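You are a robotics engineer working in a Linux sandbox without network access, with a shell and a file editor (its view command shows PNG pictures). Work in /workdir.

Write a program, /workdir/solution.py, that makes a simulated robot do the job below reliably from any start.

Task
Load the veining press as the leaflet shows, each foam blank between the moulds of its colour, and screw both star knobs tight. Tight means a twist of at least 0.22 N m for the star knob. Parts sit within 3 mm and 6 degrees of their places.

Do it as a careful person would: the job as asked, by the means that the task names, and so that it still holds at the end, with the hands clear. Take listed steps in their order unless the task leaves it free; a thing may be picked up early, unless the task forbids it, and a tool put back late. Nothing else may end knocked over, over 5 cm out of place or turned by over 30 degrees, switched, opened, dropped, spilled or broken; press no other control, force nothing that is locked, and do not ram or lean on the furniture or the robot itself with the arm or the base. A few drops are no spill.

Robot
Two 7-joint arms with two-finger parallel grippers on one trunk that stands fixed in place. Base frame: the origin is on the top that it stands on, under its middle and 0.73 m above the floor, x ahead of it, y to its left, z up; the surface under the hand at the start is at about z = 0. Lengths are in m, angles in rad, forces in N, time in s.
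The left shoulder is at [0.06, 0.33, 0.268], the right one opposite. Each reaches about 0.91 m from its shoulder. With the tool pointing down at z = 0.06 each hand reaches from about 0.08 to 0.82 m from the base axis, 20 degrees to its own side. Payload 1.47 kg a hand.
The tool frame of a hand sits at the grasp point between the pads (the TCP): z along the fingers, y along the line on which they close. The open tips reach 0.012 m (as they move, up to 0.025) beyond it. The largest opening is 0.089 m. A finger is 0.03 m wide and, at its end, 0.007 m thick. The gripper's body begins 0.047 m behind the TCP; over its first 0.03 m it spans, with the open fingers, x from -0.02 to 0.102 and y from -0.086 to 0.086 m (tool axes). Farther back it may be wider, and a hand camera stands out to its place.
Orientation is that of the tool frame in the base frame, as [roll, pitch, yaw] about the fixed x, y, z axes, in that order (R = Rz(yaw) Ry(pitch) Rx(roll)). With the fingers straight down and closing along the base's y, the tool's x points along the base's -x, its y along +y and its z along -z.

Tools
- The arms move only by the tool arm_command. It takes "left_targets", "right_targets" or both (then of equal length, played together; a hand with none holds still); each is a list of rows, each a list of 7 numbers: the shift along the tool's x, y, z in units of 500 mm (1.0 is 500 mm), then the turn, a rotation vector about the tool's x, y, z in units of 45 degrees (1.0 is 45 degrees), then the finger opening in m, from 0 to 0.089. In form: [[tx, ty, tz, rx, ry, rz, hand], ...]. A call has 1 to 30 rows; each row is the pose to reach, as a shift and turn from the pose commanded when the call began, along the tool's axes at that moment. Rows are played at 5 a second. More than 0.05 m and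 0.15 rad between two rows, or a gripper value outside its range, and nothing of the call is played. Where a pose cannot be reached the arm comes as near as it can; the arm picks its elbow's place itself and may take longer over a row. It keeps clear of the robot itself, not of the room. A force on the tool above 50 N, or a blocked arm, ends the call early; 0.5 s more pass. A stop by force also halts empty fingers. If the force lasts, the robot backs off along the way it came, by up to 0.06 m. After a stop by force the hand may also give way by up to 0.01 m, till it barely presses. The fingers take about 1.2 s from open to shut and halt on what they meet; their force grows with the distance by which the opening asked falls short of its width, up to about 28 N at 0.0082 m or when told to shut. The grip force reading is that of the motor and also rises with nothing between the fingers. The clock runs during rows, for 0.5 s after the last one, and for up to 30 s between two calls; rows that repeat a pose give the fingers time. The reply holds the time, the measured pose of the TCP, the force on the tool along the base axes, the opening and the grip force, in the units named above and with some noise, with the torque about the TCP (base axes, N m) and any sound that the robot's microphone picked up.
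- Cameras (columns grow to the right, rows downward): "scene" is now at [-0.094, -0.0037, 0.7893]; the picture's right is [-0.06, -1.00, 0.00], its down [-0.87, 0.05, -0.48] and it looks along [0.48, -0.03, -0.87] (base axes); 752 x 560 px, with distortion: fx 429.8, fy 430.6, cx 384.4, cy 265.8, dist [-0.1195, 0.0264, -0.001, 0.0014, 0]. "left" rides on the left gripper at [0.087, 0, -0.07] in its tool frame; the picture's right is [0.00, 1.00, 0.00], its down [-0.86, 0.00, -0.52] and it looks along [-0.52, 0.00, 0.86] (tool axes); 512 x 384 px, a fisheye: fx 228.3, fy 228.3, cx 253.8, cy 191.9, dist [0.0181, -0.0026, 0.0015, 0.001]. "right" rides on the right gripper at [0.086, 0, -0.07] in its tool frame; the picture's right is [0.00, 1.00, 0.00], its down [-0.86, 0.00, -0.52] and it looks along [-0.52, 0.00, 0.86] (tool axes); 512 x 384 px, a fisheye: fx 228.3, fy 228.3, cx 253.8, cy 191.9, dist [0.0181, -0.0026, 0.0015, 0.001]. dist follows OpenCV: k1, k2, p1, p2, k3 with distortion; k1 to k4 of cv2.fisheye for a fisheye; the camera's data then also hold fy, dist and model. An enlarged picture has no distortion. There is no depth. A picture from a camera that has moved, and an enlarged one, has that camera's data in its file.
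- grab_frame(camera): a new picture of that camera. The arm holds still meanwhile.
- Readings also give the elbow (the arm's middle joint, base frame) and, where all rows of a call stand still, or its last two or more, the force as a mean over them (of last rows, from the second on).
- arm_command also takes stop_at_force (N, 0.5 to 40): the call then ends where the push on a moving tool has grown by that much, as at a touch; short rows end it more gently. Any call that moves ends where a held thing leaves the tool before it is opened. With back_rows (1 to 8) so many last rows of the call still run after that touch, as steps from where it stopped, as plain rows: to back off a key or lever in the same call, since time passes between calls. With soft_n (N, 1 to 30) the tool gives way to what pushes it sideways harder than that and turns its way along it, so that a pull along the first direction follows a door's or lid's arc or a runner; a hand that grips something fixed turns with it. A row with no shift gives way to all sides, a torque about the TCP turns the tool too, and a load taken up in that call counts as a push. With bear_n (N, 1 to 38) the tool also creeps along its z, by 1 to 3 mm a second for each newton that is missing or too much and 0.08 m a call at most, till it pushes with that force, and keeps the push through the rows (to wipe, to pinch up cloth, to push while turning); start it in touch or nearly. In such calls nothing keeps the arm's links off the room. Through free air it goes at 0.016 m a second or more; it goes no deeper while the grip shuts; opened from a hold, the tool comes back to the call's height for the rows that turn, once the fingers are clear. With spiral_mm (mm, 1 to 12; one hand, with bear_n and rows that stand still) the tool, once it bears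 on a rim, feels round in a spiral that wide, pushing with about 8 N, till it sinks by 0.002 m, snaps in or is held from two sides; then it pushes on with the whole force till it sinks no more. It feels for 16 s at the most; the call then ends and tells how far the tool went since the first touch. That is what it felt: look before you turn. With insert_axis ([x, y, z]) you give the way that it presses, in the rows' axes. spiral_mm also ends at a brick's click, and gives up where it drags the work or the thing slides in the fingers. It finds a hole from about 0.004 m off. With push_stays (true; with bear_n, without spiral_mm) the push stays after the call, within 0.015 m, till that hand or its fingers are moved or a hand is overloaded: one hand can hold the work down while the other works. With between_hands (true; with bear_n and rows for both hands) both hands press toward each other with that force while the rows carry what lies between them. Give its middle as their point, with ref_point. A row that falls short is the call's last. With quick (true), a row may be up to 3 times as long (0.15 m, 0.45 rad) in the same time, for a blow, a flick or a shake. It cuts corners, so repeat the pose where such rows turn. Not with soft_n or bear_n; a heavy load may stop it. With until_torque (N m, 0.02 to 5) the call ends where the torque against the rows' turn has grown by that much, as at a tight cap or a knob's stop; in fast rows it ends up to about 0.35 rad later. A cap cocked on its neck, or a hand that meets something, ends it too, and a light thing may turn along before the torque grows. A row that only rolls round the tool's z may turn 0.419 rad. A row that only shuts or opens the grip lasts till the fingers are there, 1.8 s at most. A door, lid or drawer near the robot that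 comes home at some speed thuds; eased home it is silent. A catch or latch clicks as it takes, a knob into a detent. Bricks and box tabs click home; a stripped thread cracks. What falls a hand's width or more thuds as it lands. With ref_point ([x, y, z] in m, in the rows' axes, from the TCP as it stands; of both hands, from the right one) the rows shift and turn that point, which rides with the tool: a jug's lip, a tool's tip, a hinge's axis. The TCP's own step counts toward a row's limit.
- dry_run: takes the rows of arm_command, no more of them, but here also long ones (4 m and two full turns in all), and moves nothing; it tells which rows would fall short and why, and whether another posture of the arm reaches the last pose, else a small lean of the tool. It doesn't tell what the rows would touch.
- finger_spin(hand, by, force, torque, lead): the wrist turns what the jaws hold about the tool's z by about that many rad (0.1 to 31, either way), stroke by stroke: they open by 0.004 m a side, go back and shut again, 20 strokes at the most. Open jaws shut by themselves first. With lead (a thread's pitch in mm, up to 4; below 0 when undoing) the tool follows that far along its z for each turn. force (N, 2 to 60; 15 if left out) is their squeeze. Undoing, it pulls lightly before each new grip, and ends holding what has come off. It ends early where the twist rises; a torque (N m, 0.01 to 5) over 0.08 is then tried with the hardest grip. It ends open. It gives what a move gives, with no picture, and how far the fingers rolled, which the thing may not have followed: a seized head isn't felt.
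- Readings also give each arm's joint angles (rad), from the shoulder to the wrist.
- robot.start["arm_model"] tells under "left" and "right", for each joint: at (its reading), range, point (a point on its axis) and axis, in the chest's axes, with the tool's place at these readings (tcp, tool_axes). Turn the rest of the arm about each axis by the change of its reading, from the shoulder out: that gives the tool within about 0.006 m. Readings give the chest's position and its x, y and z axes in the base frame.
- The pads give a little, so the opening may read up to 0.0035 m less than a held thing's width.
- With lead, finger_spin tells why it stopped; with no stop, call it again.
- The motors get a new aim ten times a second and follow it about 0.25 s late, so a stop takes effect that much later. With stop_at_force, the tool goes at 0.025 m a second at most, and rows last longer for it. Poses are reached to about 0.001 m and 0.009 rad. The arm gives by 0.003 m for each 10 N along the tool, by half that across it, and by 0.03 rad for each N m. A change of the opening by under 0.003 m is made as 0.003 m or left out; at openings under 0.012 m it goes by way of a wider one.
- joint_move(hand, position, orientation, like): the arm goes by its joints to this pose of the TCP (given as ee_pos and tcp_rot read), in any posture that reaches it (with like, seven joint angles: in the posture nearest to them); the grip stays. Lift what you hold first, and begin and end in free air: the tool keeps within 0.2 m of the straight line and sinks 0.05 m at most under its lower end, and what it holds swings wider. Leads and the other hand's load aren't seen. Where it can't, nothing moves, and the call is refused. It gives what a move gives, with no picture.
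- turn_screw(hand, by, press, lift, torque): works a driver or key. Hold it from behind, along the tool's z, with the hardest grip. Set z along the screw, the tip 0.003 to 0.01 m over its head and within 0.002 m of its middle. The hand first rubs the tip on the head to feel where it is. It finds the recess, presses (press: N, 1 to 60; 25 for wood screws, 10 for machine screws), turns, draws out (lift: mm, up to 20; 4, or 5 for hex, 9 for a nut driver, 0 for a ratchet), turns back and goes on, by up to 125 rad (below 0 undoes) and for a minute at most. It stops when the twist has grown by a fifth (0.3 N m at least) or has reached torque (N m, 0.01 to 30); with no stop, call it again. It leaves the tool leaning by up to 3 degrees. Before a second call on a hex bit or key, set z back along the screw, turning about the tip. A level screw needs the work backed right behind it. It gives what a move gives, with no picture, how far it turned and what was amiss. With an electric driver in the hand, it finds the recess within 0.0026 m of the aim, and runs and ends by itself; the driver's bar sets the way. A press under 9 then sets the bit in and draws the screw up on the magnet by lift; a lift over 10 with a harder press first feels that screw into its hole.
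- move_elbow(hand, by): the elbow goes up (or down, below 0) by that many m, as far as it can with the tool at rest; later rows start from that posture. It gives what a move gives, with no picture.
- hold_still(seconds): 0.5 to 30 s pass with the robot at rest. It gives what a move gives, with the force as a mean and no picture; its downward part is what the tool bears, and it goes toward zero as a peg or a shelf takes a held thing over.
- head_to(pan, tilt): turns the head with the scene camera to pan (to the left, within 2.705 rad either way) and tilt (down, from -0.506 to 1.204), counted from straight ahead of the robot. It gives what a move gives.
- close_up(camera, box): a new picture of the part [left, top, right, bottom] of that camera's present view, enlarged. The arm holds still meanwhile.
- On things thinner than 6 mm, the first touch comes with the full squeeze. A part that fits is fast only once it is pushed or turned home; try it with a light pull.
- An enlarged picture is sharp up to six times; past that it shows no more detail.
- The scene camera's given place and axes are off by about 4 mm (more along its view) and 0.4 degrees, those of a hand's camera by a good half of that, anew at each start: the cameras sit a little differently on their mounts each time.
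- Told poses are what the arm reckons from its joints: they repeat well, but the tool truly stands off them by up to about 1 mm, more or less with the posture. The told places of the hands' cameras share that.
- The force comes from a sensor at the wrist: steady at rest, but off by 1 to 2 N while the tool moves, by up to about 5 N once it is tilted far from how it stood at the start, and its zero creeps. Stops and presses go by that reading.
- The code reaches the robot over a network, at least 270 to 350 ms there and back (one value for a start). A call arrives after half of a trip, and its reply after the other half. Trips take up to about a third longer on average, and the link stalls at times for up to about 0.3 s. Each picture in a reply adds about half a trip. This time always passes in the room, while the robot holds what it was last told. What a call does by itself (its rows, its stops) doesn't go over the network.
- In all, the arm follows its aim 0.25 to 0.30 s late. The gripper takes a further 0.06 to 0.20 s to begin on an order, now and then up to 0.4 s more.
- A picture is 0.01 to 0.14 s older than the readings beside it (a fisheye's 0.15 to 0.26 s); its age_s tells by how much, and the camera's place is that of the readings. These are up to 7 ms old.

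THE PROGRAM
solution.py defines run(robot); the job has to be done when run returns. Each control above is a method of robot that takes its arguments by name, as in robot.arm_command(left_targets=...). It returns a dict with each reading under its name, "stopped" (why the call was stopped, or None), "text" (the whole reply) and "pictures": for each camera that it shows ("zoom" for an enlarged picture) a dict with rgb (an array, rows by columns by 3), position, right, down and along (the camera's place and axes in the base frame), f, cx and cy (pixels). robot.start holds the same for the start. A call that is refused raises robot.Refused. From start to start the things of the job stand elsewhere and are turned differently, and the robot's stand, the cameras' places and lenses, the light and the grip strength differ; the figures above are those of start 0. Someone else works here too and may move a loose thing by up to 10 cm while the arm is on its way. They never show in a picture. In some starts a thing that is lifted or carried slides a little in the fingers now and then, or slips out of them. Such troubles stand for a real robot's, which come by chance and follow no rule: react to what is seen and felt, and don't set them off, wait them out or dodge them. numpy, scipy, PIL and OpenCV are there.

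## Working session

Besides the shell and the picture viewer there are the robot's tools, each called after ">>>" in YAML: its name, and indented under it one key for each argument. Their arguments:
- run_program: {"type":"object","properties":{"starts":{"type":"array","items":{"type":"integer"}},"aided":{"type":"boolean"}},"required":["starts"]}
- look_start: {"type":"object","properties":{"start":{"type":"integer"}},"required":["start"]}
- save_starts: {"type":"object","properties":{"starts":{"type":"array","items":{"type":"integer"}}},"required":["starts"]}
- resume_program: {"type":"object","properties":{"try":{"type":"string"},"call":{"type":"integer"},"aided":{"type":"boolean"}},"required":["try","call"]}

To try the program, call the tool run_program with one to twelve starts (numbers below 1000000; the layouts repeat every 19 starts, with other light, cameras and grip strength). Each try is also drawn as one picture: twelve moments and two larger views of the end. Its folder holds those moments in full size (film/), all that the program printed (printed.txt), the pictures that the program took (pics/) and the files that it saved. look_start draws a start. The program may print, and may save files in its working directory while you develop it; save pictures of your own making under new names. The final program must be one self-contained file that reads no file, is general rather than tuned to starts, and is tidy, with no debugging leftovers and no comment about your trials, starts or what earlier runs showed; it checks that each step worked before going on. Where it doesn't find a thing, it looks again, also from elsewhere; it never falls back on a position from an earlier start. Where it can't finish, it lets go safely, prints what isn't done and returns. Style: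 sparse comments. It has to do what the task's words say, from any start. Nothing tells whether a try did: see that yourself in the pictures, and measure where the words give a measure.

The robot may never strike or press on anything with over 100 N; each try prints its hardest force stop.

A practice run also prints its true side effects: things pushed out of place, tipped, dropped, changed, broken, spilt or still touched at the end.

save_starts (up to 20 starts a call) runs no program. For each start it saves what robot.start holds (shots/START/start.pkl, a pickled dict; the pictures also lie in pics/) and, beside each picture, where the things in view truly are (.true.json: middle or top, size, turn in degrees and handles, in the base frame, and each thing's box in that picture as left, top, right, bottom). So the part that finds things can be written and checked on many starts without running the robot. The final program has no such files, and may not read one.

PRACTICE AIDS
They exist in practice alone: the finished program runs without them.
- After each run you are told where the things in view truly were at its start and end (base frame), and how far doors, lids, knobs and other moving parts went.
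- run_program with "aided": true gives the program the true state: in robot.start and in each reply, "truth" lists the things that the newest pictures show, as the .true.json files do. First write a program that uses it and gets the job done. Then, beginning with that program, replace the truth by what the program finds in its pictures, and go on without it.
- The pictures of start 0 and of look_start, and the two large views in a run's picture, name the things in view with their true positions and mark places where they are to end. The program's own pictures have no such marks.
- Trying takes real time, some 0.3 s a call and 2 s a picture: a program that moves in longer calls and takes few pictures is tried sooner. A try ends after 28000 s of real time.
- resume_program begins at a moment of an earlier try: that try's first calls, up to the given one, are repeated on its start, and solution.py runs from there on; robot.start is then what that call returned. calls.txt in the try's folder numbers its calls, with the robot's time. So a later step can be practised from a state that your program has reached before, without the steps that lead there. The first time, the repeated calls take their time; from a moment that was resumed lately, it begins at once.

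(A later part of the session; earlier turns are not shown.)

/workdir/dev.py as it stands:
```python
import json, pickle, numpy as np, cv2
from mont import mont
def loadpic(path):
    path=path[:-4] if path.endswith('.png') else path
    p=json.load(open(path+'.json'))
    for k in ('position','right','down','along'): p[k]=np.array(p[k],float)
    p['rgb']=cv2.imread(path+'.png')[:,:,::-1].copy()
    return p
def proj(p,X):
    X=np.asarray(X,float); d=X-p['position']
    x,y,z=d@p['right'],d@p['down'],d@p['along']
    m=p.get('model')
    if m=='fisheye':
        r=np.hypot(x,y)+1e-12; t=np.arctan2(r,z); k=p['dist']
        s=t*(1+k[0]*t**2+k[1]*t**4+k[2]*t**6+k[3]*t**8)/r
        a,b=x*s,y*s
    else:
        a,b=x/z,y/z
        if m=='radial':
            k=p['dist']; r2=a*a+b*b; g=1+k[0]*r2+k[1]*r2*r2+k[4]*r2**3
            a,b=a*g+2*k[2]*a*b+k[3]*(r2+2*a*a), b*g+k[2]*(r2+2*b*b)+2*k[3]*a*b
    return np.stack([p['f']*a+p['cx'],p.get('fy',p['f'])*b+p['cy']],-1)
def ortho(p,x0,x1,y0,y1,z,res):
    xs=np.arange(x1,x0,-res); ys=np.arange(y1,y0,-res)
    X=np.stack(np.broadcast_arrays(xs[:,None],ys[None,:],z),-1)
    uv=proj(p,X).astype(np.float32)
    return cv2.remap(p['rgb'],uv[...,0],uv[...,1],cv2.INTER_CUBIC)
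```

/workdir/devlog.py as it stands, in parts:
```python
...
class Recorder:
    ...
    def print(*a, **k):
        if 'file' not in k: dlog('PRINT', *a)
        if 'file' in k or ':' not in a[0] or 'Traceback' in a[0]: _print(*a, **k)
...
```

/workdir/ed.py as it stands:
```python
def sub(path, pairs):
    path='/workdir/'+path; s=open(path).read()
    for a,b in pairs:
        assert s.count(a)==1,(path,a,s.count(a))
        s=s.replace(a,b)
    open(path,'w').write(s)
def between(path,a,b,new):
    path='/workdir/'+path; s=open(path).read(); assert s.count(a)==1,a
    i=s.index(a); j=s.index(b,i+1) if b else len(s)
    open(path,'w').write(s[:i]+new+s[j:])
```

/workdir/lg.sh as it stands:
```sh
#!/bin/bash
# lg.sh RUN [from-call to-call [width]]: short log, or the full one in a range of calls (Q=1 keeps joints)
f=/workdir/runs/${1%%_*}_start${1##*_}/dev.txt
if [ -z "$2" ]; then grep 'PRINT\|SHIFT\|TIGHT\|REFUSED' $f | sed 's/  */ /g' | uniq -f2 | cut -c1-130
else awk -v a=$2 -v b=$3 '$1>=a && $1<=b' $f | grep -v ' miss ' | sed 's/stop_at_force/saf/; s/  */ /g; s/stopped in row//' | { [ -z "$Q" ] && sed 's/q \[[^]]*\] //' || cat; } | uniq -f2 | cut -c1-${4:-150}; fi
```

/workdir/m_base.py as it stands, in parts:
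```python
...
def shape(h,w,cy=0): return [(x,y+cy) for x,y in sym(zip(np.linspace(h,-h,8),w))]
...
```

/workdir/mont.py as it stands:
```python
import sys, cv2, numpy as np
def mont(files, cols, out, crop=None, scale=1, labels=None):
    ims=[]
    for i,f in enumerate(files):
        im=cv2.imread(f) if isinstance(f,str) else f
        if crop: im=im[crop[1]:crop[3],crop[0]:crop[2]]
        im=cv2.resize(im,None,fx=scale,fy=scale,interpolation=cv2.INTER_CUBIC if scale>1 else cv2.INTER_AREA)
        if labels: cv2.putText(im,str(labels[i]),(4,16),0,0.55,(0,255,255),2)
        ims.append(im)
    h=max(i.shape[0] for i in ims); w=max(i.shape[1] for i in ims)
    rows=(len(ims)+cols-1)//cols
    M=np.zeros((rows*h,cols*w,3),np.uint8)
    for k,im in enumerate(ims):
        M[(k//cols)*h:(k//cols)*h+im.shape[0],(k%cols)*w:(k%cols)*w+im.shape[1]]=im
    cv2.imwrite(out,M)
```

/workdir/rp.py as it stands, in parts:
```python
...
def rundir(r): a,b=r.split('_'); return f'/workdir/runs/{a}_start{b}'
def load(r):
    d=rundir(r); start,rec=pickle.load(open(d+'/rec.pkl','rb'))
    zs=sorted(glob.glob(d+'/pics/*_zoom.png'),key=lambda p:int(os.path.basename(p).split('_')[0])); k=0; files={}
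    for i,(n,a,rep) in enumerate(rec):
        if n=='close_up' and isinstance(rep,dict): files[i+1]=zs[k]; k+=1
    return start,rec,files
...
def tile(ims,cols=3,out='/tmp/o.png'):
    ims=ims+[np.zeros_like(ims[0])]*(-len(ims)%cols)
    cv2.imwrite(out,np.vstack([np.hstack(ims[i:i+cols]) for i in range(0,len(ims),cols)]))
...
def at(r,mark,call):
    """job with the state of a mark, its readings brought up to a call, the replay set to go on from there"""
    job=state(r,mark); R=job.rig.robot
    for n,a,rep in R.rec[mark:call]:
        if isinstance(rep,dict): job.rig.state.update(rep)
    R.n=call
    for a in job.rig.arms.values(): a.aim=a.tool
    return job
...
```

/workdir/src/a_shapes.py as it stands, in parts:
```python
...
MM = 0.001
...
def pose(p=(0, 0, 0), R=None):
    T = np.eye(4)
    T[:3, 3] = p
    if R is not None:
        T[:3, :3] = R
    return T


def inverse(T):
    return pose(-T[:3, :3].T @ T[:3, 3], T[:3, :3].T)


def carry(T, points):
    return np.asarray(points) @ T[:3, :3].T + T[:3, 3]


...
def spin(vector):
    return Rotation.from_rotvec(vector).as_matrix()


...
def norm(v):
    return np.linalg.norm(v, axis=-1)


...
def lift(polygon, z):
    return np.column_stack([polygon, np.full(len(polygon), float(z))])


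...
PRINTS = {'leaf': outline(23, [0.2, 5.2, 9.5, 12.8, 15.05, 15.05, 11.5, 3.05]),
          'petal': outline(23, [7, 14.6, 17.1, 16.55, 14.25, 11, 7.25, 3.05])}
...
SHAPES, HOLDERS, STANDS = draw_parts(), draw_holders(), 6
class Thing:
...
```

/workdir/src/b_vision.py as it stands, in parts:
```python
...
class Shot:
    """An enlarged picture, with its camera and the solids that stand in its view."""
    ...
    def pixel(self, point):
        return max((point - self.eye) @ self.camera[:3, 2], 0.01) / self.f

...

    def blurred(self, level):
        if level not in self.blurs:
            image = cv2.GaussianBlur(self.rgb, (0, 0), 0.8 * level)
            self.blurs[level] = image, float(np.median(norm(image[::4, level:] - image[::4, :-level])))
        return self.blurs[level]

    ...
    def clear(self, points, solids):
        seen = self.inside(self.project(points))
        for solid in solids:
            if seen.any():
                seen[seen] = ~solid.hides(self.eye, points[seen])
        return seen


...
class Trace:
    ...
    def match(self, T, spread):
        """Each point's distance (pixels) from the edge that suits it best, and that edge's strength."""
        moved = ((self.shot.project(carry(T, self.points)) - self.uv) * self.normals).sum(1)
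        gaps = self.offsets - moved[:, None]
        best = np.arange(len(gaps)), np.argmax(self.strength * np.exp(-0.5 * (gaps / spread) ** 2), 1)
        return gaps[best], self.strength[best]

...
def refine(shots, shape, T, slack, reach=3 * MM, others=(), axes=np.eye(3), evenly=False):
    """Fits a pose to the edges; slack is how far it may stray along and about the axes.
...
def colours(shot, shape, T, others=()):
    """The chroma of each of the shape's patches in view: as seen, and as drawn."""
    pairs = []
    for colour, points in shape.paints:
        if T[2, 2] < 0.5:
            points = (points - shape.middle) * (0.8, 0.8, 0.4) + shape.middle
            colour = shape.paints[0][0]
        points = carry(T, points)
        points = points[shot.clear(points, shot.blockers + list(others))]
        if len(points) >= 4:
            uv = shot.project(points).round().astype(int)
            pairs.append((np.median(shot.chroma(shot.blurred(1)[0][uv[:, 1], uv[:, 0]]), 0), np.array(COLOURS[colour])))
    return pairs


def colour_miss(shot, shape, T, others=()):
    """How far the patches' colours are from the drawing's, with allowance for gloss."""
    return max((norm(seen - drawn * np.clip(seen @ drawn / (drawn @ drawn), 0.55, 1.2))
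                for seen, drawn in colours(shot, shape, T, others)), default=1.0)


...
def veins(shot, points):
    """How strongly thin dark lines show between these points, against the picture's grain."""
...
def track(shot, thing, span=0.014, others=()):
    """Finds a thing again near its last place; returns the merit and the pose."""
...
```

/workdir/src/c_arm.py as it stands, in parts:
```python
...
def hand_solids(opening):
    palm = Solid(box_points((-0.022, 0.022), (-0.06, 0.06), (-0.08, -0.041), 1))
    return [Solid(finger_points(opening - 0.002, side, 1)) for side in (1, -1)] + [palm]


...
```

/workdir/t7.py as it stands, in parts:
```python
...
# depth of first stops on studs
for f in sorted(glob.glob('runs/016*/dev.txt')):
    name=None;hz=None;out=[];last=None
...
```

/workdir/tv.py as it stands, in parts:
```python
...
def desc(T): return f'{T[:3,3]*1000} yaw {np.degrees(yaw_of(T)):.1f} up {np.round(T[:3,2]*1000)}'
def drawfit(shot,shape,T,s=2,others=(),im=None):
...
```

```bash
cd /workdir && cat tv.py fuzz.py; Q=1 ./lg.sh 019_46 | tail -60 | cut -c1-170
```

```text
import glob,json,time,sys
exec(''.join(open(f).read() for f in sorted(glob.glob('/workdir/src/[a-z]_*.py'))))
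from dev import loadpic
from mont import mont
np.set_printoptions(precision=2,suppress=True,linewidth=200)
def draw(shot,things,s=1,im=None,others=()):
    if im is None: im=cv2.resize(np.clip(shot.rgb[:,:,::-1]*1.3,0,255).astype(np.uint8),None,fx=s,fy=s,interpolation=cv2.INTER_CUBIC)
    for t in things:
        P,_,w=facing(shot,t.shape,t.T); P=carry(t.T,P); ok=shot.clear(P,shot.blockers+list(others))
        for u,k in zip((shot.project(P)+0.5)*s-0.5,ok):
            if abs(u).max()<5000: cv2.circle(im,tuple(np.round(u*16).astype(int)),12,(0,255,255) if k else (0,0,255),-1,cv2.LINE_AA,4)
    return im
def desc(T): return f'{T[:3,3]*1000} yaw {np.degrees(yaw_of(T)):.1f} up {np.round(T[:3,2]*1000)}'
def drawfit(shot,shape,T,s=2,others=(),im=None):
    if im is None: im=cv2.resize(np.clip(shot.rgb[:,:,::-1]*1.4,0,255).astype(np.uint8),None,fx=s,fy=s,interpolation=cv2.INTER_CUBIC)
    t=Trace(shot,shape,T,0.7*MM,others)
    if len(t.points)<1: return im
    tol=max(1.0,0.45*MM/t.pixel); g,st=t.match(T,tol)
    for u,gg,ss in zip((t.uv+0.5)*s-0.5,g,st):
        c=(0,0,255) if (ss==0 or abs(gg)>tol) else ((0,255,0) if abs(gg)<tol/2.5 else (0,255,255))
        cv2.circle(im,tuple(np.round(u*16).astype(int)),20,c,-1,cv2.LINE_AA,4)
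    return im
"""kinematic dry run of the whole job with perfect sight. usage: fuzz.py LEVEL seed..."""
from t4 import *
import multiprocessing, traceback
LIM=np.array([[-3.05,-2.02,-3.05,-.05,-3.05,-1.65,-3.05],[3.05,2.05,3.05,3.15,3.05,3.1,3.05]])
def fk(side,q): p,R,_=links(side,q[None]); return pose(p[0],R[0])
def err(A,B): return np.concatenate([B[:3,3]-A[:3,3],.2*spin_of(B[:3,:3]@A[:3,:3].T)])
def ik(side,q,T,n=4):
    for it in range(n):
        A=fk(side,q); e=err(A,T)
        if norm(e)<1e-5: break
        J=np.stack([err(A,fk(side,q+1e-5*d))/1e-5 for d in np.eye(7)],1)
        q=np.clip(q+J.T@np.linalg.solve(J@J.T+1e-5*np.eye(6),e),*LIM)
    return q
class Sim:
    Refused=Ref
    def __init__(s,i):
        s.start=pickle.load(open(f'shots/{i}/start.pkl','rb')); s.q={h:np.array(s.start[h+'_joint angles']) for h in('left','right')}; s.width=0; s.held={'left':0,'right':0}; s.notes=[]; s.minroom=1; s.n=0
    def reply(s,h):
        T=fk(1 if h=='right' else -1,s.q[h]); s.n+=1
        return {h+'_ee_pos':T[:3,3],h+'_tcp_rot':Rotation.from_matrix(T[:3,:3]).as_euler('xyz'),h+'_joint angles':s.q[h],'stopped':None}
    def joint_move(s,hand,position,like,orientation):
        side=1 if hand=='right' else -1; q=s.q[hand]+np.linspace(0,1,30)[:,None]*(np.array(like)-s.q[hand]); p=links(side,q)[0]
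        line=p[0]+np.linspace(0,1,60)[:,None]*(p[-1]-p[0])
        if norm(p[:,None]-line).min(1).max()>.2 or p[:,2].min()<min(p[0,2],p[-1,2])-.05: raise Ref('no way')
        s.q[hand]=ik(side,np.array(like),pose(position,Rotation.from_euler('xyz',orientation).as_matrix()),8); return s.reply(hand)
    def arm_command(s,**k):
        h='left' if 'left_targets' in k else 'right'; side=1 if h=='right' else -1; T0=s.job.rig.arms[h].aim; q=s.q[h]; rows=k[h+'_targets']
        assert len(rows)<=30
        for r in rows:
            T=T0@pose(np.array(r[:3])*.5,spin(np.array(r[3:6])*math.pi/4))
            q=ik(side,q,T)
            a=s.job.rig.arms[h]; s.minroom=min(s.minroom,a.room(q[None],s.q[a.other.name])[0])
        s.q[h]=q; o=rows[-1][6]; w=s.width
        return {**s.reply(h),h+'_gripper_width':max(o,w),h+'_finger_force':20.*(o<w)}
def scatter(rig,rng,level):
    notes=[]
    for t in rng.permutation(rig.loose)[:3*(level>0)]:
        sh=t.shape
        for _ in range(200):
            R=sh.rests[rng.integers(len(sh.rests))] if level>1 else np.eye(3)
            R=turn(2,rng.uniform(-3.2,3.2) if sh.radius<.1 else yaw_of(t.T)+rng.uniform(-.4,.4))@R
            a=rng.uniform(0,7); p=t.middle*(1,1,0)+np.array([math.cos(a),math.sin(a),0])*rng.uniform(.02,.1)
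            T=lying(sh,p+(rig.ground(p)+standing(sh,R))*UP,R); P=carry(T,sh.points)
            if len({rig.ground(c) for c in carry(T,sh.corners)[::3]})==1 and clearance(P,rig.obstacles(t))>.003 and all(clearance(o.corners,Thing(sh,T).shadows())>0 for o in rig.obstacles(t)) and min(norm(P[:,:2]-SHOULDER[:2]*(1,s)).min() for s in(1,-1))>.09:
                t.T=righted(sh,T); notes.append(f"{sh.name}{(t.middle[:2]*1000).round()}u{T[2,2]:.0f}"); break
    return notes
def setup(level,seed):
    sim=Sim(seed%19); job=sim.job=Job(sim); rig=job.rig
    for a in rig.arms.values(): rig.park(a)
    truth(rig,seed%19); rig.surveyed=True
    for a in rig.arms.values(): rig.park(a)
    notes=scatter(rig,np.random.default_rng(seed),level)
    rig.inspect=lambda arm,t:True; rig.measure_base=lambda *a,**k:[None,None]; job.measure_mould=lambda *a:None; job.measure_hold=lambda arm:1
    job.view_seat=lambda arm,seat:rig.seated[seat].T if seat in rig.seated else job.seat_pose(seat)
    job.feel_floor=lambda arm,T,w:arm.move(shifted(T,.0008*UP))
    gone=[]; forget=rig.forget; rig.forget=lambda t:(gone.append(t),forget(t))
    job.find=lambda seat:(rig.loose.extend(gone),gone.clear(),rig.last_seen.clear())
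    approach=job.approach; out=[]
    def ap(plan):
        sim.width=0; plan=approach(plan); sim.width=plan.grasp.width; L=lean(plan.thing.T@plan.grasp.T)
        out.append(''.join(w[0] for w in plan.thing.shape.name.split())+plan.arm.name[0].upper()+(f'{math.degrees(L):.0f}' if L>.1 else '')); return plan
    job.approach=ap
    drag=job.drag
    def dr(t):
        sim.width=0; r=drag(t); out.extend(['drag-'+t.shape.name[:7]]*r); return r
    job.drag=dr
    def screw(seat):
        sim.width=0; job.reach_knob(rig.arms['left'],seat); rig.arms['left'].roll(STROKE,.4); job.rise(rig.arms['left']); job.tight.append(seat)
    job.screw=screw
    return sim,job,notes,out
def one(a):
    import tv
    level,seed=a; t0=time.process_time(); msgs=[]; import builtins
    tv.print=lambda *a:msgs.append(' '.join(map(str,a)))
    try:
        sim,job,notes,out=setup(level,seed)
        try: job.work(); ok=1
        except Trouble as t: ok=0
    except Exception: return seed,0,traceback.format_exc()[-600:],1
    finally: tv.print=builtins.print
    m=' | '.join(f'{k.replace("placing the ","")} x{len(list(g))}' for k,g in itertools.groupby(msgs))
    return seed,ok,f"{' '.join(out)} room {sim.minroom*1000:.0f} {time.process_time()-t0:.0f}s"+(f" {notes} {m}" if m else ''),bool(m) or sim.minroom<0.002
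if __name__=='__main__':
    level=int(sys.argv[1]); a,b=map(int,sys.argv[2].split('-'))
    with multiprocessing.Pool() as pool: res=pool.map(one,[(level,s) for s in range(a,b+1)],1)
    for seed,ok,text,odd in [r for r in res if r[3] or not r[1] or len(sys.argv)>3][:19 if len(sys.argv)>3 and "Traceback" not in res[0][2] else 1 if "Traceback" in res[0][2] else 10]:
        if odd or not ok or len(sys.argv)>3: print(seed,'OK' if ok else 'FAIL',text[:420])
    print(sum(r[1] for r in res),'of',len(res))
 100 190.0 SHIFT petal blank False
 104 198.2 PRINT placing the petal blank: the petal blank is not where it was
 114 224.4 PRINT placing the petal blank: the fingers missed the petal blank
 126 244.2 PRINT placing the petal blank: the petal blank is not where it was
 143 296.7 PRINT placing the petal blank: the fingers missed the petal blank
 255 500.9 PRINT Gave up placing the petal blank
 257 506.7 PRINT Not done: placing the petal blank, placing the upper leaf mould, placing the upper petal mould, placing the sleev
```

```bash
cd /workdir && ./lg.sh 019_46 96 150 140 | grep -v '\. joint\|\. arm_c' | head -50; python rp.py 019_46 102 103 106 107 108 109
```

```text
 100 190.0 base [284.74 100.55 5.63] r[ 0. 0. -3.61]
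 100 190.0 veins 0.001
 100 190.0 SEAT leaf blank [0.76 0.26 1.41] r[-0.27 19.62 -3.59]
 100 190.0 MARK fill petal blank
 100 190.0 SHIFT petal blank False
 103 198.2 gather missing []
 104 198.2 scrutinize petal blank 0.69 [345.63 285.6 23.93] r[-396.93 -559.52 197.64]
 104 198.2 gather (['petal blank'],) missing ['petal blank']
 104 198.2 inspect petal blank False [335.88 285.6 16. ] r[ 0. 0. -47.57]
 104 198.2 PRINT placing the petal blank: the petal blank is not where it was
 104 198.2 MARK regroup 
 104 198.2 MARK fill petal blank
 106 202.5 gather (['petal blank'],) missing ['petal blank']
 106 202.5 scrutinize petal blank 0.65 [344.4 284.27 16.24] r[-197.26 -790.01 262.45]
 106 202.5 scrutinize petal blank 0.9 [300.68 89.28 20.74] r[ 474.45 799.31 -1958.86]
 106 202.5 scrutinize petal blank 0.65 [343.83 284.58 15.34] r[-218.36 -721.16 181.61]
 106 202.5 scrutinize petal blank 0.98 [338.61 369.15 28.95] r[-21.47 -18.65 3.32]
 106 202.5 MARK fill petal blank
 109 214.6 gather missing []
 110 214.6 inspect petal blank True [339.57 370.41 28.12] r[ -0.37 -34.87 0.42]
 114 224.4 PRINT placing the petal blank: the fingers missed the petal blank
 114 224.4 MARK regroup 
 115 226.4 MARK fill petal blank
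 117 227.6 gather missing []
 118 227.6 inspect petal blank True [340.16 371.82 28.26] r[ -0.9 -36.23 -7.02]
 122 238.0 PRINT placing the petal blank: the fingers missed the petal blank
 122 238.0 MARK regroup 
 123 240.0 MARK fill petal blank
 125 244.2 gather missing []
 126 244.2 scrutinize petal blank 0.0 False
 126 244.2 gather (['petal blank'],) missing ['petal blank']
 126 244.2 inspect petal blank False [338.78 374.64 24.31] r[ 0. -0. -12.9]
 126 244.2 PRINT placing the petal blank: the petal blank is not where it was
 126 244.2 MARK regroup 
 126 244.2 MARK fill petal blank
 128 248.9 gather (['petal blank'],) missing ['petal blank']
 128 248.9 scrutinize petal blank 0.99 [337.56 375.64 28.92] r[ 7.97 27.13 -6.54]
 128 248.9 scrutinize petal blank 0.99 [337.58 375.62 28.81] r[ 6.43 23.44 -5.47]
 128 248.9 scrutinize petal blank 0.99 [337.57 375.63 28.88] r[ 7.3 26.15 -6.3 ]
 128 248.9 scrutinize petal blank 0.0 False
 128 248.9 scrutinize petal blank 0.99 [337.58 375.62 28.8 ] r[ 5.9 22.96 -5.4 ]
 128 248.9 scrutinize petal blank 0.95 [337.59 375.6 28.71] r[ 4.65 17.25 -3.54]
 128 248.9 scrutinize petal blank 0.0 False
 128 248.9 scrutinize petal blank 0.59 [322.31 365.09 20.96] r[ 604.7 436.13 -1000.06]
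 132 264.4 gather (['petal blank'],) missing ['petal blank']
 132 264.4 scrutinize petal blank 0.68 [319.29 358.71 38.84] r[-583.69 494.83 308.85]
 132 264.4 scrutinize petal blank 0.78 [279.63 61.89 36.27] r[ 1.87 -17.18 -2.66]
 132 264.4 scrutinize petal blank 0.78 [279.63 61.89 36.27] r[ 1.79 -17.09 -2.94]
 132 264.4 scrutinize petal blank 0.94 [330.65 368.94 31.01] r[-40.52 16.99 -11.66]
 132 264.4 scrutinize petal blank 0.95 [334.5 372.12 24.32] r[ -8.82 10.17 -20.41]
```

View /tmp/o.png

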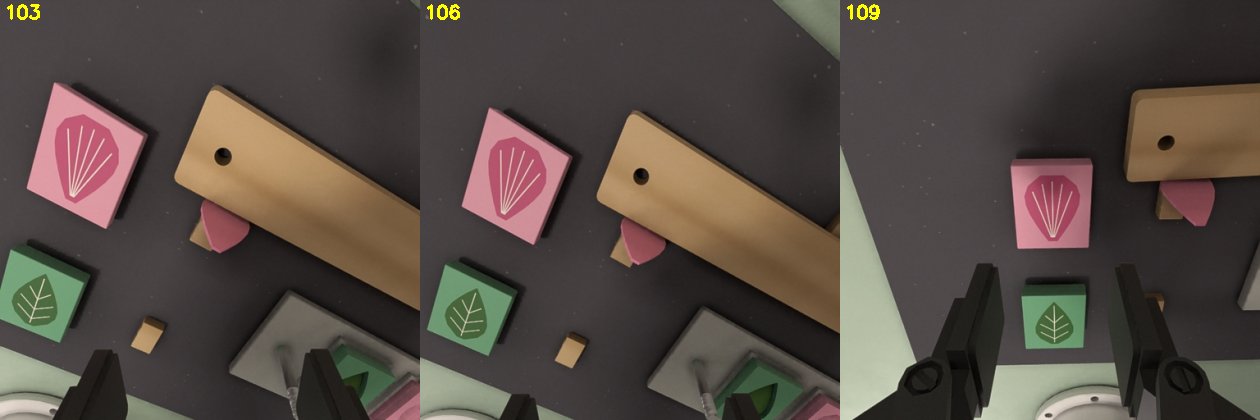

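```bash
cd /workdir && cat >> rp.py.tmp <<'E'
E
rm -f rp.py.tmp
python - <<'E'
from ed import *
sub('rp.py',[("if __name__=='__main__':",'''class Book:
    """the pictures of a try as Shots, and the poses in its log"""
    def __init__(s,r):
        s.start,s.rec,s.files=load(r); s.states=pickle.load(open(rundir(r)+'/states.pkl','rb')); s.last=s.states[max(s.states)]; s.lines=open(rundir(r)+'/dev.txt').read().splitlines()
    def shot(s,call):
        n,a,rep=s.rec[call-1]; cam=a['camera']; pic={**rep['pictures']['zoom'],'rgb':cv2.imread(s.files[call])[:,:,::-1].copy()}
        if cam=='scene': return Shot(pic,s.last['scene'],s.last['casts'][cam])
        st=next(r for _,_,r in s.rec[call-1::-1] if isinstance(r,dict) and cam+'_ee_pos' in r)
        tool=pose(st[cam+'_ee_pos'],Rotation.from_euler('xyz',st[cam+'_tcp_rot']).as_matrix())
        return Shot(pic,tool@s.last['arms'][cam][0]@inverse(tool),s.last['casts'][cam],[x.at(tool) for x in hand_solids(st[cam+'_gripper_width'])])
    def poses(s,word):
        import re
        for l in s.lines:
            m=re.match(r' *(\\d+) +[\\d.]+ '+word+r' ([a-z ]+?) (\\S+) \\[([^]]*)\\] r\\[([^]]*)\\]',l)
            if m: yield int(m[1]),m[2],m[3],pose(np.array(m[4].split(),float)*MM,spin(np.array(m[5].split(),float)*MM))
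if __name__=='__main__':''')])
E
cat > t.py <<'E'
from rp import *
from collections import defaultdict
res=defaultdict(list)
for d in sorted(glob.glob('runs/016*')+glob.glob('runs/019*')):
    r=d.split('/')[1].replace('start',''); b=Book(r)
    for call,name,ok,T in b.poses('inspect'):
        if ok=='True' and ('blank' in name or 'mould' in name) and T[2,2]>0.7 and call in b.files:
            kind='leaf' if 'leaf' in name else 'petal'; z={'bl':2,'up':19,'lo':11}['bl' if 'blank' in name else name[:2]]
            for k,c in enumerate((call,call-1)):
                if c in b.files:
                    v=veins(b.shot(c),carry(T,lift(0.55*PRINTS[kind],z)*MM)); res[name,k].append((round(v,3),r,c))
for k,v in sorted(res.items()):
    v.sort(); print(k,len(v),[x[0] for x in v[:3]],v[len(v)//2][0],[x[0] for x in v[-3:]], v[0][1:],v[-1][1:])
E
time python t.py
```

```text
('leaf blank', 0) 32 [np.float64(-0.011), np.float64(-0.002), np.float64(-0.001)] 0.001 [np.float64(0.003), np.float64(0.003), np.float64(0.006)] ('019_38', 121) ('016_29', 80)
('leaf blank', 1) 32 [np.float64(-0.007), np.float64(-0.006), np.float64(-0.005)] 0.001 [np.float64(0.007), np.float64(0.008), np.float64(0.008)] ('019_38', 77) ('019_38', 139)
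('lower leaf mould', 0) 25 [np.float64(-0.025), np.float64(-0.008), np.float64(-0.008)] 0.101 [np.float64(0.157), np.float64(0.168), np.float64(0.174)] ('016_25', 33) ('016_26', 32)
('lower leaf mould', 1) 25 [np.float64(-0.014), np.float64(-0.007), np.float64(-0.003)] 0.035 [np.float64(0.073), np.float64(0.079), np.float64(0.095)] ('019_40', 35) ('019_49', 31)
('lower petal mould', 0) 28 [np.float64(-0.016), np.float64(-0.001), np.float64(0.005)] 0.103 [np.float64(0.152), np.float64(0.155), np.float64(0.171)] ('019_42', 56) ('016_26', 55)
('lower petal mould', 1) 28 [np.float64(-0.015), np.float64(-0.004), np.float64(-0.0)] 0.039 [np.float64(0.061), np.float64(0.064), np.float64(0.067)] ('019_42', 55) ('019_49', 83)
('petal blank', 0) 46 [np.float64(-0.479), np.float64(-0.469), np.float64(-0.002)] -0.0 [np.float64(0.118), np.float64(0.125), np.float64(0.131)] ('019_46', 110) ('019_46', 156)
('petal blank', 1) 46 [np.float64(-0.197), np.float64(-0.19), np.float64(-0.03)] 0.0 [np.float64(0.018), np.float64(0.019), np.float64(0.032)] ('019_46', 109) ('019_46', 215)
('upper leaf mould', 0) 23 [np.float64(-1.318), np.float64(-1.284), np.float64(-1.265)] -1.065 [np.float64(-0.887), np.float64(-0.885), np.float64(-0.845)] ('019_43', 143) ('019_44', 156)
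('upper leaf mould', 1) 23 [np.float64(-0.719), np.float64(-0.65), np.float64(-0.64)] -0.469 [np.float64(-0.372), np.float64(-0.364), np.float64(-0.359)] ('019_40', 143) ('016_25', 140)
('upper petal mould', 0) 28 [np.float64(-0.545), np.float64(-0.523), np.float64(-0.494)] -0.436 [np.float64(-0.001), np.float64(0.004), np.float64(0.043)] ('016_26', 150) ('019_40', 286)
('upper petal mould', 1) 28 [np.float64(-0.252), np.float64(-0.248), np.float64(-0.242)] -0.187 [np.float64(-0.005), np.float64(-0.003), np.float64(-0.002)] ('016_26', 149) ('019_40', 215)
real	0m15.976s
user	0m13.196s
sys	0m1.334s
```

```bash
cd /workdir && cat > t.py <<'E'
from rp import *
from collections import defaultdict
res=defaultdict(list)
for d in sorted(glob.glob('runs/016*')+glob.glob('runs/019*')):
    r=d.split('/')[1].replace('start',''); b=Book(r); first_=min(b.states); 
    things=[Thing(SHAPES[n],T) for n,T in b.states[first_]['loose']]
    for c in [c for c in b.files if c<60]:
        sh=b.shot(c); cam=b.rec[c-1][1]['camera']
        for t in things:
            name=t.shape.name
            if ('blank' in name or 'upper' in name) and t.T[2,2]>.9:
                kind='leaf' if 'leaf' in name else 'petal'; z=2 if 'blank' in name else 19
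                if not sh.clear(t.points,sh.blockers).all(): continue
                m,T=track(sh,t)
                if m<.8: continue
                P=carry(T,lift(0.55*PRINTS[kind],z)*MM); px=sh.pixel(P[0])*1000
                res[name,cam=='scene',min(int(px/.25),4)].append((float(round(veins(sh,P),3)),r,c))
for k,v in sorted(res.items()):
    v.sort(); print(k,len(v),[x[0] for x in v[:2]],v[len(v)//2][0],[x[0] for x in v[-2:]])
E
time python t.py
```

```text
('leaf blank', False, 1) 3 [-0.002, 0.001] 0.001 [0.001, 0.002]
('leaf blank', False, 2) 12 [-0.004, -0.004] -0.0 [0.002, 0.002]
('leaf blank', False, 3) 81 [-0.015, -0.008] 0.0 [0.006, 0.008]
('leaf blank', False, 4) 16 [0.0, inf] inf [inf, inf]
('leaf blank', True, 2) 40 [-0.008, -0.006] -0.0 [0.003, 0.005]
('leaf blank', True, 3) 4 [-0.002, -0.002] -0.001 [-0.001, -0.0]
('leaf blank', True, 4) 22 [inf, inf] inf [inf, inf]
('petal blank', False, 2) 3 [-0.004, 0.0] 0.0 [0.0, -0.0]
('petal blank', False, 3) 40 [-0.015, -0.014] -0.002 [0.002, 0.003]
('petal blank', False, 4) 7 [-0.008, -0.002] -0.0 [inf, inf]
('petal blank', True, 2) 4 [-0.001, -0.001] -0.0 [-0.0, 0.001]
('petal blank', True, 3) 36 [-0.005, -0.003] 0.0 [0.002, 0.002]
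('petal blank', True, 4) 20 [inf, inf] inf [inf, inf]
('upper leaf mould', False, 1) 7 [-0.8, -0.728] -0.693 [-0.658, -0.569]
('upper leaf mould', False, 2) 23 [-0.469, -0.459] -0.367 [-0.277, -0.228]
('upper leaf mould', False, 3) 20 [-0.257, -0.242] inf [inf, inf]
('upper leaf mould', True, 2) 13 [-0.371, -0.352] -0.309 [-0.253, -0.229]
('upper leaf mould', True, 3) 3 [-0.316, -0.275] -0.275 [-0.275, -0.246]
('upper leaf mould', True, 4) 12 [inf, inf] inf [inf, inf]
('upper petal mould', False, 1) 2 [-0.275, -0.216] -0.216 [-0.275, -0.216]
('upper petal mould', False, 2) 9 [-0.094, -0.069] -0.031 [-0.017, -0.011]
('upper petal mould', False, 3) 35 [-0.085, -0.081] -0.005 [0.008, 0.014]
('upper petal mould', False, 4) 6 [-0.013, -0.009] -0.005 [0.0, inf]
('upper petal mould', True, 3) 29 [-0.114, -0.105] -0.071 [-0.037, -0.035]
('upper petal mould', True, 4) 22 [inf, inf] inf [inf, inf]
real	0m25.903s
user	0m24.997s
sys	0m0.514s
```

```bash
cd /workdir && ./lg.sh 019_40 | head -14; grep -n 'inspect upper petal\|scrutinize upper petal' runs/019_start40/dev.txt | cut -d: -f2 | sed 's/  */ /g' | head -14
```

```text
 70 153.3 PRINT placing the lower petal mould: the lower petal mould slipped out
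 106 211.3 SHIFT DROP petal blank 1.0 [ 8. -36. 135.]
 107 213.6 PRINT placing the petal blank: the petal blank slipped out
 173 322.1 SHIFT DROP upper petal mould 0.71 [ 46. 58. 149.]
 174 323.7 PRINT placing the upper petal mould: the upper petal mould slipped out
 195 389.5 SHIFT upper petal mould True
 201 399.7 PRINT placing the upper petal mould: the upper petal mould is not where it was
 222 493.4 PRINT placing the upper petal mould: the upper petal mould does not show in the fingers
 233 514.5 PRINT placing the upper petal mould: the upper petal mould is not where it was
 262 732.7 PRINT placing the upper petal mould: there is no clear way
 277 771.6 PRINT placing the upper petal mould: the upper petal mould does not show in the fingers
 302 829.0 PRINT placing the upper petal mould: the upper petal mould is not where it was
 310 858.0 SHIFT drag upper petal mould False
 315 890.7 PRINT placing the upper petal mould: the upper petal mould is not where it was
 168 308.1 inspect upper petal mould True [337.1 220.65 6. ] r[ 0. 0. -0.28]
 176 326.0 scrutinize upper petal mould 0.7 [433.88 45.88 26.91] r[ 1876.8 -2464.82 171.11]
 176 326.0 scrutinize upper petal mould 0.76 [434.14 46.25 29.61] r[ 1821.78 -2396.49 202.03]
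 176 326.0 scrutinize upper petal mould 0.68 [432.42 37.21 18.6 ] r[ -268.97 -279.9 -1823.83]
 180 344.9 scrutinize upper petal mould 0.85 [430.39 46.62 32.05] r[ 1810.43 -2398.2 239.41]
 184 361.4 inspect upper petal mould True [433.79 47.09 30.74] r[ 1828.89 -2403.65 238.31]
 201 399.7 scrutinize upper petal mould 0.0 False
 201 399.7 inspect upper petal mould False [338.5 293.57 35. ] r[ 3.13 -1567.2 -1.99]
 205 414.9 scrutinize upper petal mould 0.93 [339.49 293.36 36.02] r[ 0.72 -1579.48 -2.49]
 205 414.9 scrutinize upper petal mould 0.93 [339.49 293.36 36.05] r[ 0.68 -1579.44 -2.72]
 205 414.9 scrutinize upper petal mould 0.93 [339.49 293.36 36.04] r[ 0.94 -1579.43 -2.56]
 209 432.6 scrutinize upper petal mould 0.91 [271.14 -83.92 34.12] r[-18.85 33.58 -6.53]
 212 453.0 scrutinize upper petal mould 0.74 [287.37 -86.7 24.71] r[-10.56 -16.74 2.31]
 212 453.0 inspect upper petal mould True [283.47 -86.86 16.99] r[-0. 0. 2.63]
```

```bash
cd /workdir && cat > t.py <<'E'
from rp import *
b=Book('019_40'); sh=SHAPES['upper petal mould']; T=pose(np.array([339.49,293.36,36.04])*MM,spin(np.array([0.94,-1579.43,-2.56])*MM))
ims=[]
for c in (200,201,205):
    s=b.shot(c); 
    T2,f,share=refine([s],sh,T,[.01,.01,.008,.15,.15,.2]); print(c,f,share,colour_miss(s,sh,T2),desc(T2))
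    ims.append(cv2.resize(drawfit(s,sh,T2,1),(420,420)))
tile(ims)
E
python t.py
```

```text
200 0.9992481948143259 1.0 0.2821972971294067 [341.01 293.46  34.49] yaw 5.7 up [-1000.     3.     4.]
201 0.9993489946503724 1.0 0.4466853843080366 [340.98 293.56  34.61] yaw 3.1 up [-1000.     3.     4.]
205 0.9674174547484593 1.0 0.023435148166133898 [339.52 293.36  36.21] yaw -164.7 up [-1000.     2.    -8.]
```

View /tmp/o.png

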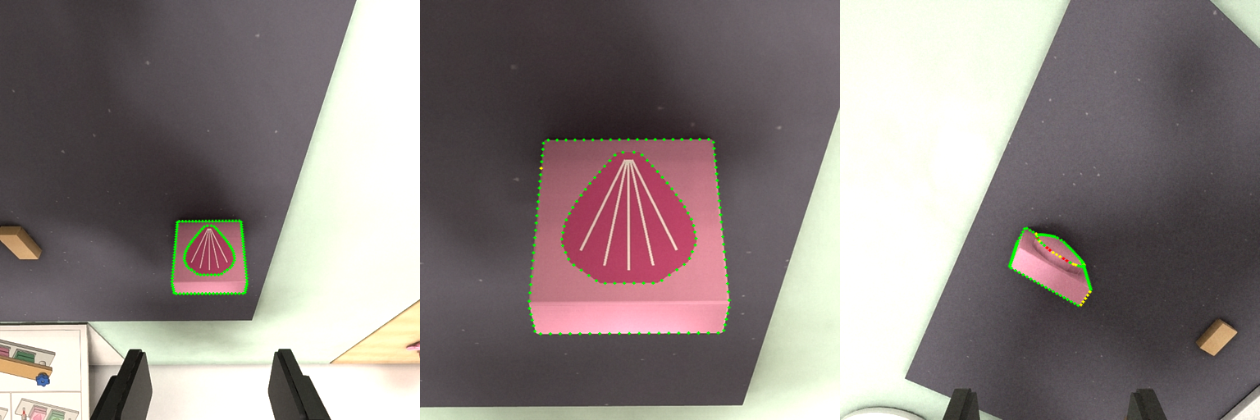

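```bash
cd /workdir && python - <<'E'
from ed import *
sub('src/b_vision.py',[("""    pairs = []
    for colour, points in shape.paints:
        if T[2, 2] < 0.5:
""","""    pairs = []
    for colour, points in shape.paints:
        if not shot.sees_top(T):
"""),("""    def blurred(self, level):""","""    def sees_top(self, T):
        view = carry(inverse(T), self.eye)
        return view[2] > 0.4 * norm(view)

    def blurred(self, level):""")])
E
./lg.sh 019_50 | head; grep 'scrutinize upper' runs/019_start50/dev.txt | sed 's/  */ /g' | awk '$7>0.6' | head -12; ./lg.sh 019_52 | head -12
```

```text
 39 100.8 SHIFT DROP lower leaf mould 0.71 [ 32. 157. 144.]
 40 102.3 PRINT placing the lower leaf mould: the lower leaf mould slipped out
 147 270.3 SHIFT DROP upper leaf mould 0.85 [-14. 79. 141.]
 148 271.9 PRINT placing the upper leaf mould: the upper leaf mould slipped out
 179 495.0 PRINT placing the upper leaf mould: the upper leaf mould is nowhere to be seen
 683 3638.6 PRINT Gave up placing the upper leaf mould
 684 3644.0 PRINT Not done: placing the upper leaf mould, placing the upper petal mould, placing the sleeve, placing the sleeve, p
 151 277.8 scrutinize upper leaf mould 0.71 [288.25 91.31 24.3 ] r[ 21.62 -13.94 2.6 ]
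 155 304.6 scrutinize upper leaf mould 0.76 [277.06 87.26 32.73] r[ 29.31 -11.64 18.12]
 155 304.6 scrutinize upper leaf mould 0.76 [276.42 87.28 39.1 ] r[ 86.76 -115.93 15.14]
 155 304.6 scrutinize upper leaf mould 0.72 [273.66 130.67 10.95] r[-338.69 -71.96 -748.93]
 161 373.1 scrutinize upper leaf mould 0.75 [286.13 86.26 25.37] r[-240.25 -86.2 4.84]
 170 445.3 scrutinize upper leaf mould 0.62 [252.79 143.67 35.16] r[544.03 680.85 126.73]
 172 461.7 scrutinize upper leaf mould 0.73 [286.38 84.33 18.29] r[31.46 5.64 4.65]
 172 461.7 scrutinize upper leaf mould 0.74 [286.94 82.65 20.05] r[22.11 16.66 17.99]
 183 500.4 scrutinize upper leaf mould 0.77 [277.19 87.32 32.42] r[ 29.84 -12.51 17.36]
 183 500.4 scrutinize upper leaf mould 0.76 [277.19 87.32 32.41] r[ 29.56 -12.4 17.25]
 183 500.4 scrutinize upper leaf mould 0.77 [276.54 87.32 38.88] r[ 86.68 -119.82 14.79]
 183 500.4 scrutinize upper leaf mould 0.67 [273.7 130.65 10.97] r[-337.72 -73.52 -749.19]
 160 294.4 SHIFT DROP upper petal mould 0.81 [ 34. 23. 142.]
 161 295.9 PRINT placing the upper petal mould: the upper petal mould slipped out
 179 341.1 SHIFT upper petal mould True
 254 484.1 SHIFT DROP bar 1.0 [ 1. 0. 143.]
 255 485.6 PRINT placing the bar: the bar slipped out
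 257 487.8 PRINT placing the bar: the press base is not where it was
 261 492.2 PRINT placing the bar: the press base is not in sight
 312 492.2 PRINT Gave up placing the bar
 312 492.2 PRINT Not done: placing the bar, placing the washer, placing the washer, placing the knob, placing the knob, tightening
```

```bash
cd /workdir && cat > t.py <<'E'
from rp import *
b=Book('019_50'); c=[c for c in b.files if 149<c<156]; print(c)
ims=[cv2.resize(cv2.imread(b.files[k]),(420,420)) for k in (c[0],170)]
b=Book('019_52'); print([c for c in b.files if 255<c<262])
ims.append(cv2.resize(cv2.imread(b.files[257]),(420,420)))
tile(ims)
E
python t.py; tail -3 runs/019_start50/printed.txt | cut -c1-200; ls runs/019_start50
```

```text
[151, 153, 154, 155]
[257, 259, 260, 261]
Gave up placing the upper leaf mould
calls 684 time 3644.0 cpu 3056
calls.txt
dev.txt
film
film.png
pics
printed.txt
rec.pkl
solution.py
states.pkl
```

View /tmp/o.png

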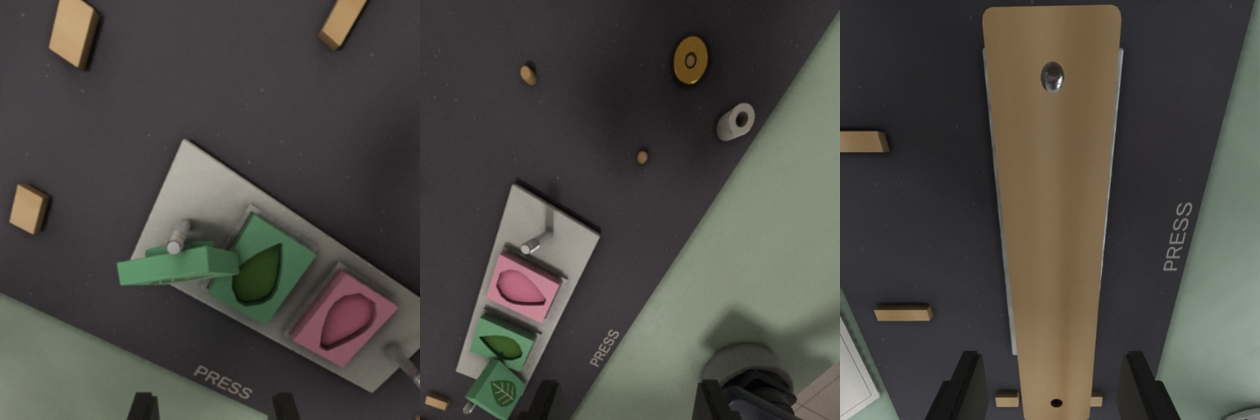

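```bash
cd /workdir && ./lg.sh 019_44 | head -30 | cut -c1-100; grep -n 'SEAT sleeve' runs/019_start44/dev.txt | cut -d: -f2 | sed 's/  */ /g' | head
```

```text
 40 107.4 SHIFT DROP lower leaf mould 0.87 [ 16. 83. 137.]
 41 109.0 PRINT placing the lower leaf mould: the lower leaf mould slipped out
 75 164.8 PRINT placing the lower petal mould: the fingers missed the lower petal mould
 79 168.3 PRINT placing the lower petal mould: the lower petal mould is not where it was
 214 393.9 SHIFT DROP sleeve 0.53 [ 41. -56. 166.]
 215 395.4 PRINT placing the sleeve: the sleeve slipped out
 246 462.5 PRINT placing the sleeve: the fingers missed the sleeve
 266 505.6 SHIFT drag sleeve True
 292 576.6 SHIFT sleeve True
 301 594.3 REFUSED joint_move it found no way there; nothing moved
 301 594.3 PRINT placing the sleeve: joint_move was refused: it found no way there; nothing moved
 302 594.3 REFUSED joint_move it found no way there; nothing moved
 308 610.3 SHIFT drag sleeve False
 322 644.0 SHIFT sleeve True
 348 689.7 PRINT placing the sleeve: the sleeve does not sit right
 361 721.1 PRINT placing the sleeve: the sleeve is not where it was
 500 1164.8 PRINT Gave up placing the sleeve
 501 1170.9 PRINT Not done: placing the sleeve, placing the bar, placing the washer, placing the was
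 238 443.8 SEAT sleeve [-0.35 0.31 0.25] r[ 2.8 8.17 12.19]
 342 677.8 SEAT sleeve None
 345 683.7 SEAT sleeve None
 348 689.7 SEAT sleeve None
 352 697.1 SEAT sleeve None
```

```bash
cd /workdir && ./lg.sh 019_44 328 342 190; python rp.py 019_44 333 335 342
```

```text
 328 652.3 . arm_c l 1 [469.3 544.5 121.7] F [0.3, -0.5, 0.6] Mz 0.0 w 0.0315 0.2 
 329 657.2 . arm_c l 8 {'saf': 5} [469.3 544.4 39.2] F [0.1, -0.6, 0.6] Mz 0.0 w 0.0315 0.0 
 330 659.0 . arm_c l 1 [469.4 544.5 39.4] F [0.2, -0.4, 0.7] Mz 0.0 w 0.0167 28.5 
 331 661.5 . arm_c l 8 [469.5 544.9 151.7] F [0.4, -0.7, 0.2] Mz 0.0 w 0.0167 27.3 
 331 661.5 picked sleeve left cost 0.03 lean 0.0 open 0.032 hold [-0.46 -0.14 39.4 ] r[ -2.21 3138.59 -2.5 ]
 332 666.0 . joint l [333.8 5.8 151.4] F [0.6, -0.4, 0.4] Mz -0.01 w 0.0167 27.8 
 333 666.0 hold 0.95 [ 3.69 1.2 -40.29] r[ 1.47 -4.2 -1.45]
 335 666.0 base [332.19 99.06 6.17] r[0. 0. 1.99]
 336 669.0 . arm_c l 1 [336.6 5.5 151.3] F [0.0, -0.4, 0.6] Mz -0.01 w 0.0167 28.4 
 337 672.7 . arm_c l 11 {'saf': 4} [336. 5.8 118.9] F [0.5, -0.5, 0.0] Mz -0.01 w 0.0167 27.7 
 338 674.7 . arm_c l 8 {'saf': 5} [336.1 5.6 101.2] F [0.1, -0.3, 1.2] Mz 0.0 w 0.0167 28.1  2 (left hand): the force on the tool changed by as much as was asked; the commanded pose now li
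 339 676.3 . arm_c l 1 [336.1 5.5 101.1] F [0.1, -0.4, 0.4] Mz 0.0 w 0.0239 0.0 
 340 677.8 . arm_c l 3 [336. 5.9 137.6] F [0.3, -0.8, 0.2] Mz -0.01 w 0.0239 0.0 
 342 677.8 base [332.31 98.66 6.43] r[0. 0. 2.25]
 342 677.8 SEAT sleeve None
```

View /tmp/o.png

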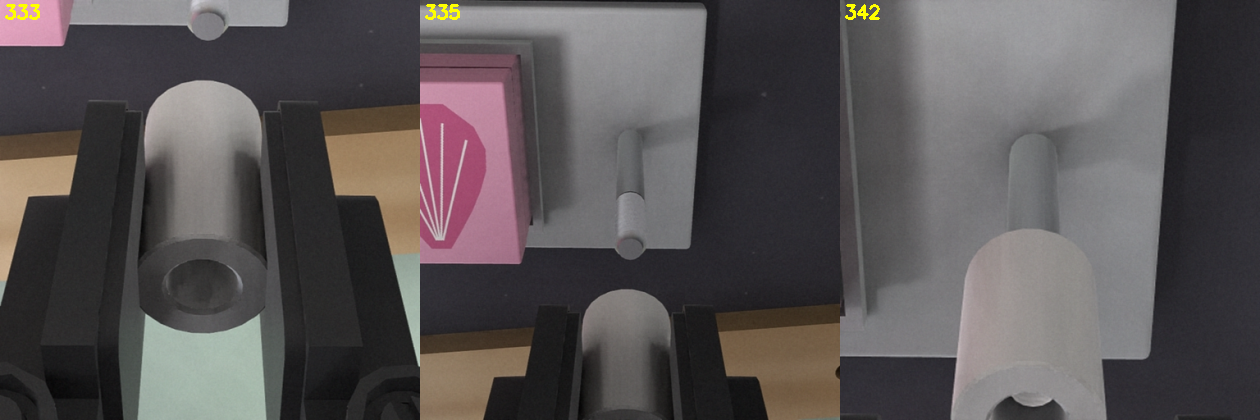

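```bash
cd /workdir && cat > t.py <<'E'
import glob,re
for f in sorted(glob.glob('runs/01[2369]*/dev.txt')):
    L=[re.sub(' +',' ',l) for l in open(f)]; cur=None; out=[]
    for i,l in enumerate(L):
        if ' picked ' in l: cur=l.split()[3]; hold=None
        elif 'MARK' in l: cur=None
        elif cur in('sleeve','bar') and ' hold ' in l: hold=[float(x) for x in l.split('[')[1].split(']')[0].split()]
        elif cur in('sleeve','bar') and hold and "force': 5}" in l:
            p=[float(x) for x in l.split('[')[1].split(']')[0].split()]; F=[float(x) for x in l.split(' F [')[1].split(']')[0].split(',')]
            out.append(f"{cur[0]}{p[2]+hold[2]-6:.0f}/{(F[0]**2+F[1]**2)**.5:.0f}")
    print(f.split('/')[1][:3]+'_'+f.split('/')[1][9:],*out,end=' | ')
E
python t.py
```

```text
012_0 s11/1 s11/0 | 012_10 s12/1 s11/1 b51/0 | 012_12 | 012_15 s11/0 | 012_2 | 012_4 | 012_5 | 012_6 s13/0 s55/0 b45/0 | 012_8 | 012_9 s55/0 s11/1 b44/0 | 013_0 s11/1 s11/0 b45/1 | 013_11 s12/1 s12/1 b45/1 | 013_12 s11/1 s11/1 b44/1 | 013_14 s12/1 s12/1 b44/0 | 013_15 s11/1 | 013_16 s12/1 s11/1 b54/0 | 013_17 | 013_2 s12/1 s11/1 b44/0 | 013_4 s12/1 s12/1 b44/1 | 013_5 s12/1 s54/0 b44/1 | 013_6 s12/1 s11/0 b44/1 | 013_8 s12/1 s12/1 b56/1 | 016_19 s12/0 s12/0 b44/0 | 016_20 s12/1 s9/1 b44/1 | 016_22 s12/1 s12/1 b44/0 | 016_25 s12/1 s13/1 b44/0 | 016_26 s12/0 s11/0 b44/1 | 016_27 s12/1 s55/0 b50/0 | 016_28 s12/0 s55/0 b44/0 | 016_29 s55/1 s12/1 b44/1 | 016_32 s12/0 s12/0 b53/7 | 016_34 s12/3 s11/1 b44/0 | 016_36 s12/1 s12/1 b44/0 | 016_37 s11/0 s12/1 b56/1 | 019_38 s12/0 s7/0 b46/0 | 019_40 | 019_42 s12/1 s12/0 b45/1 | 019_43 s11/1 s11/0 b45/1 | 019_44 s12/1 s55/0 | 019_46 | 019_49 s12/0 s54/0 b45/1 | 019_50 | 019_52 s12/1 s56/1 | 019_54 s55/0 s11/0 b56/1 | 
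```

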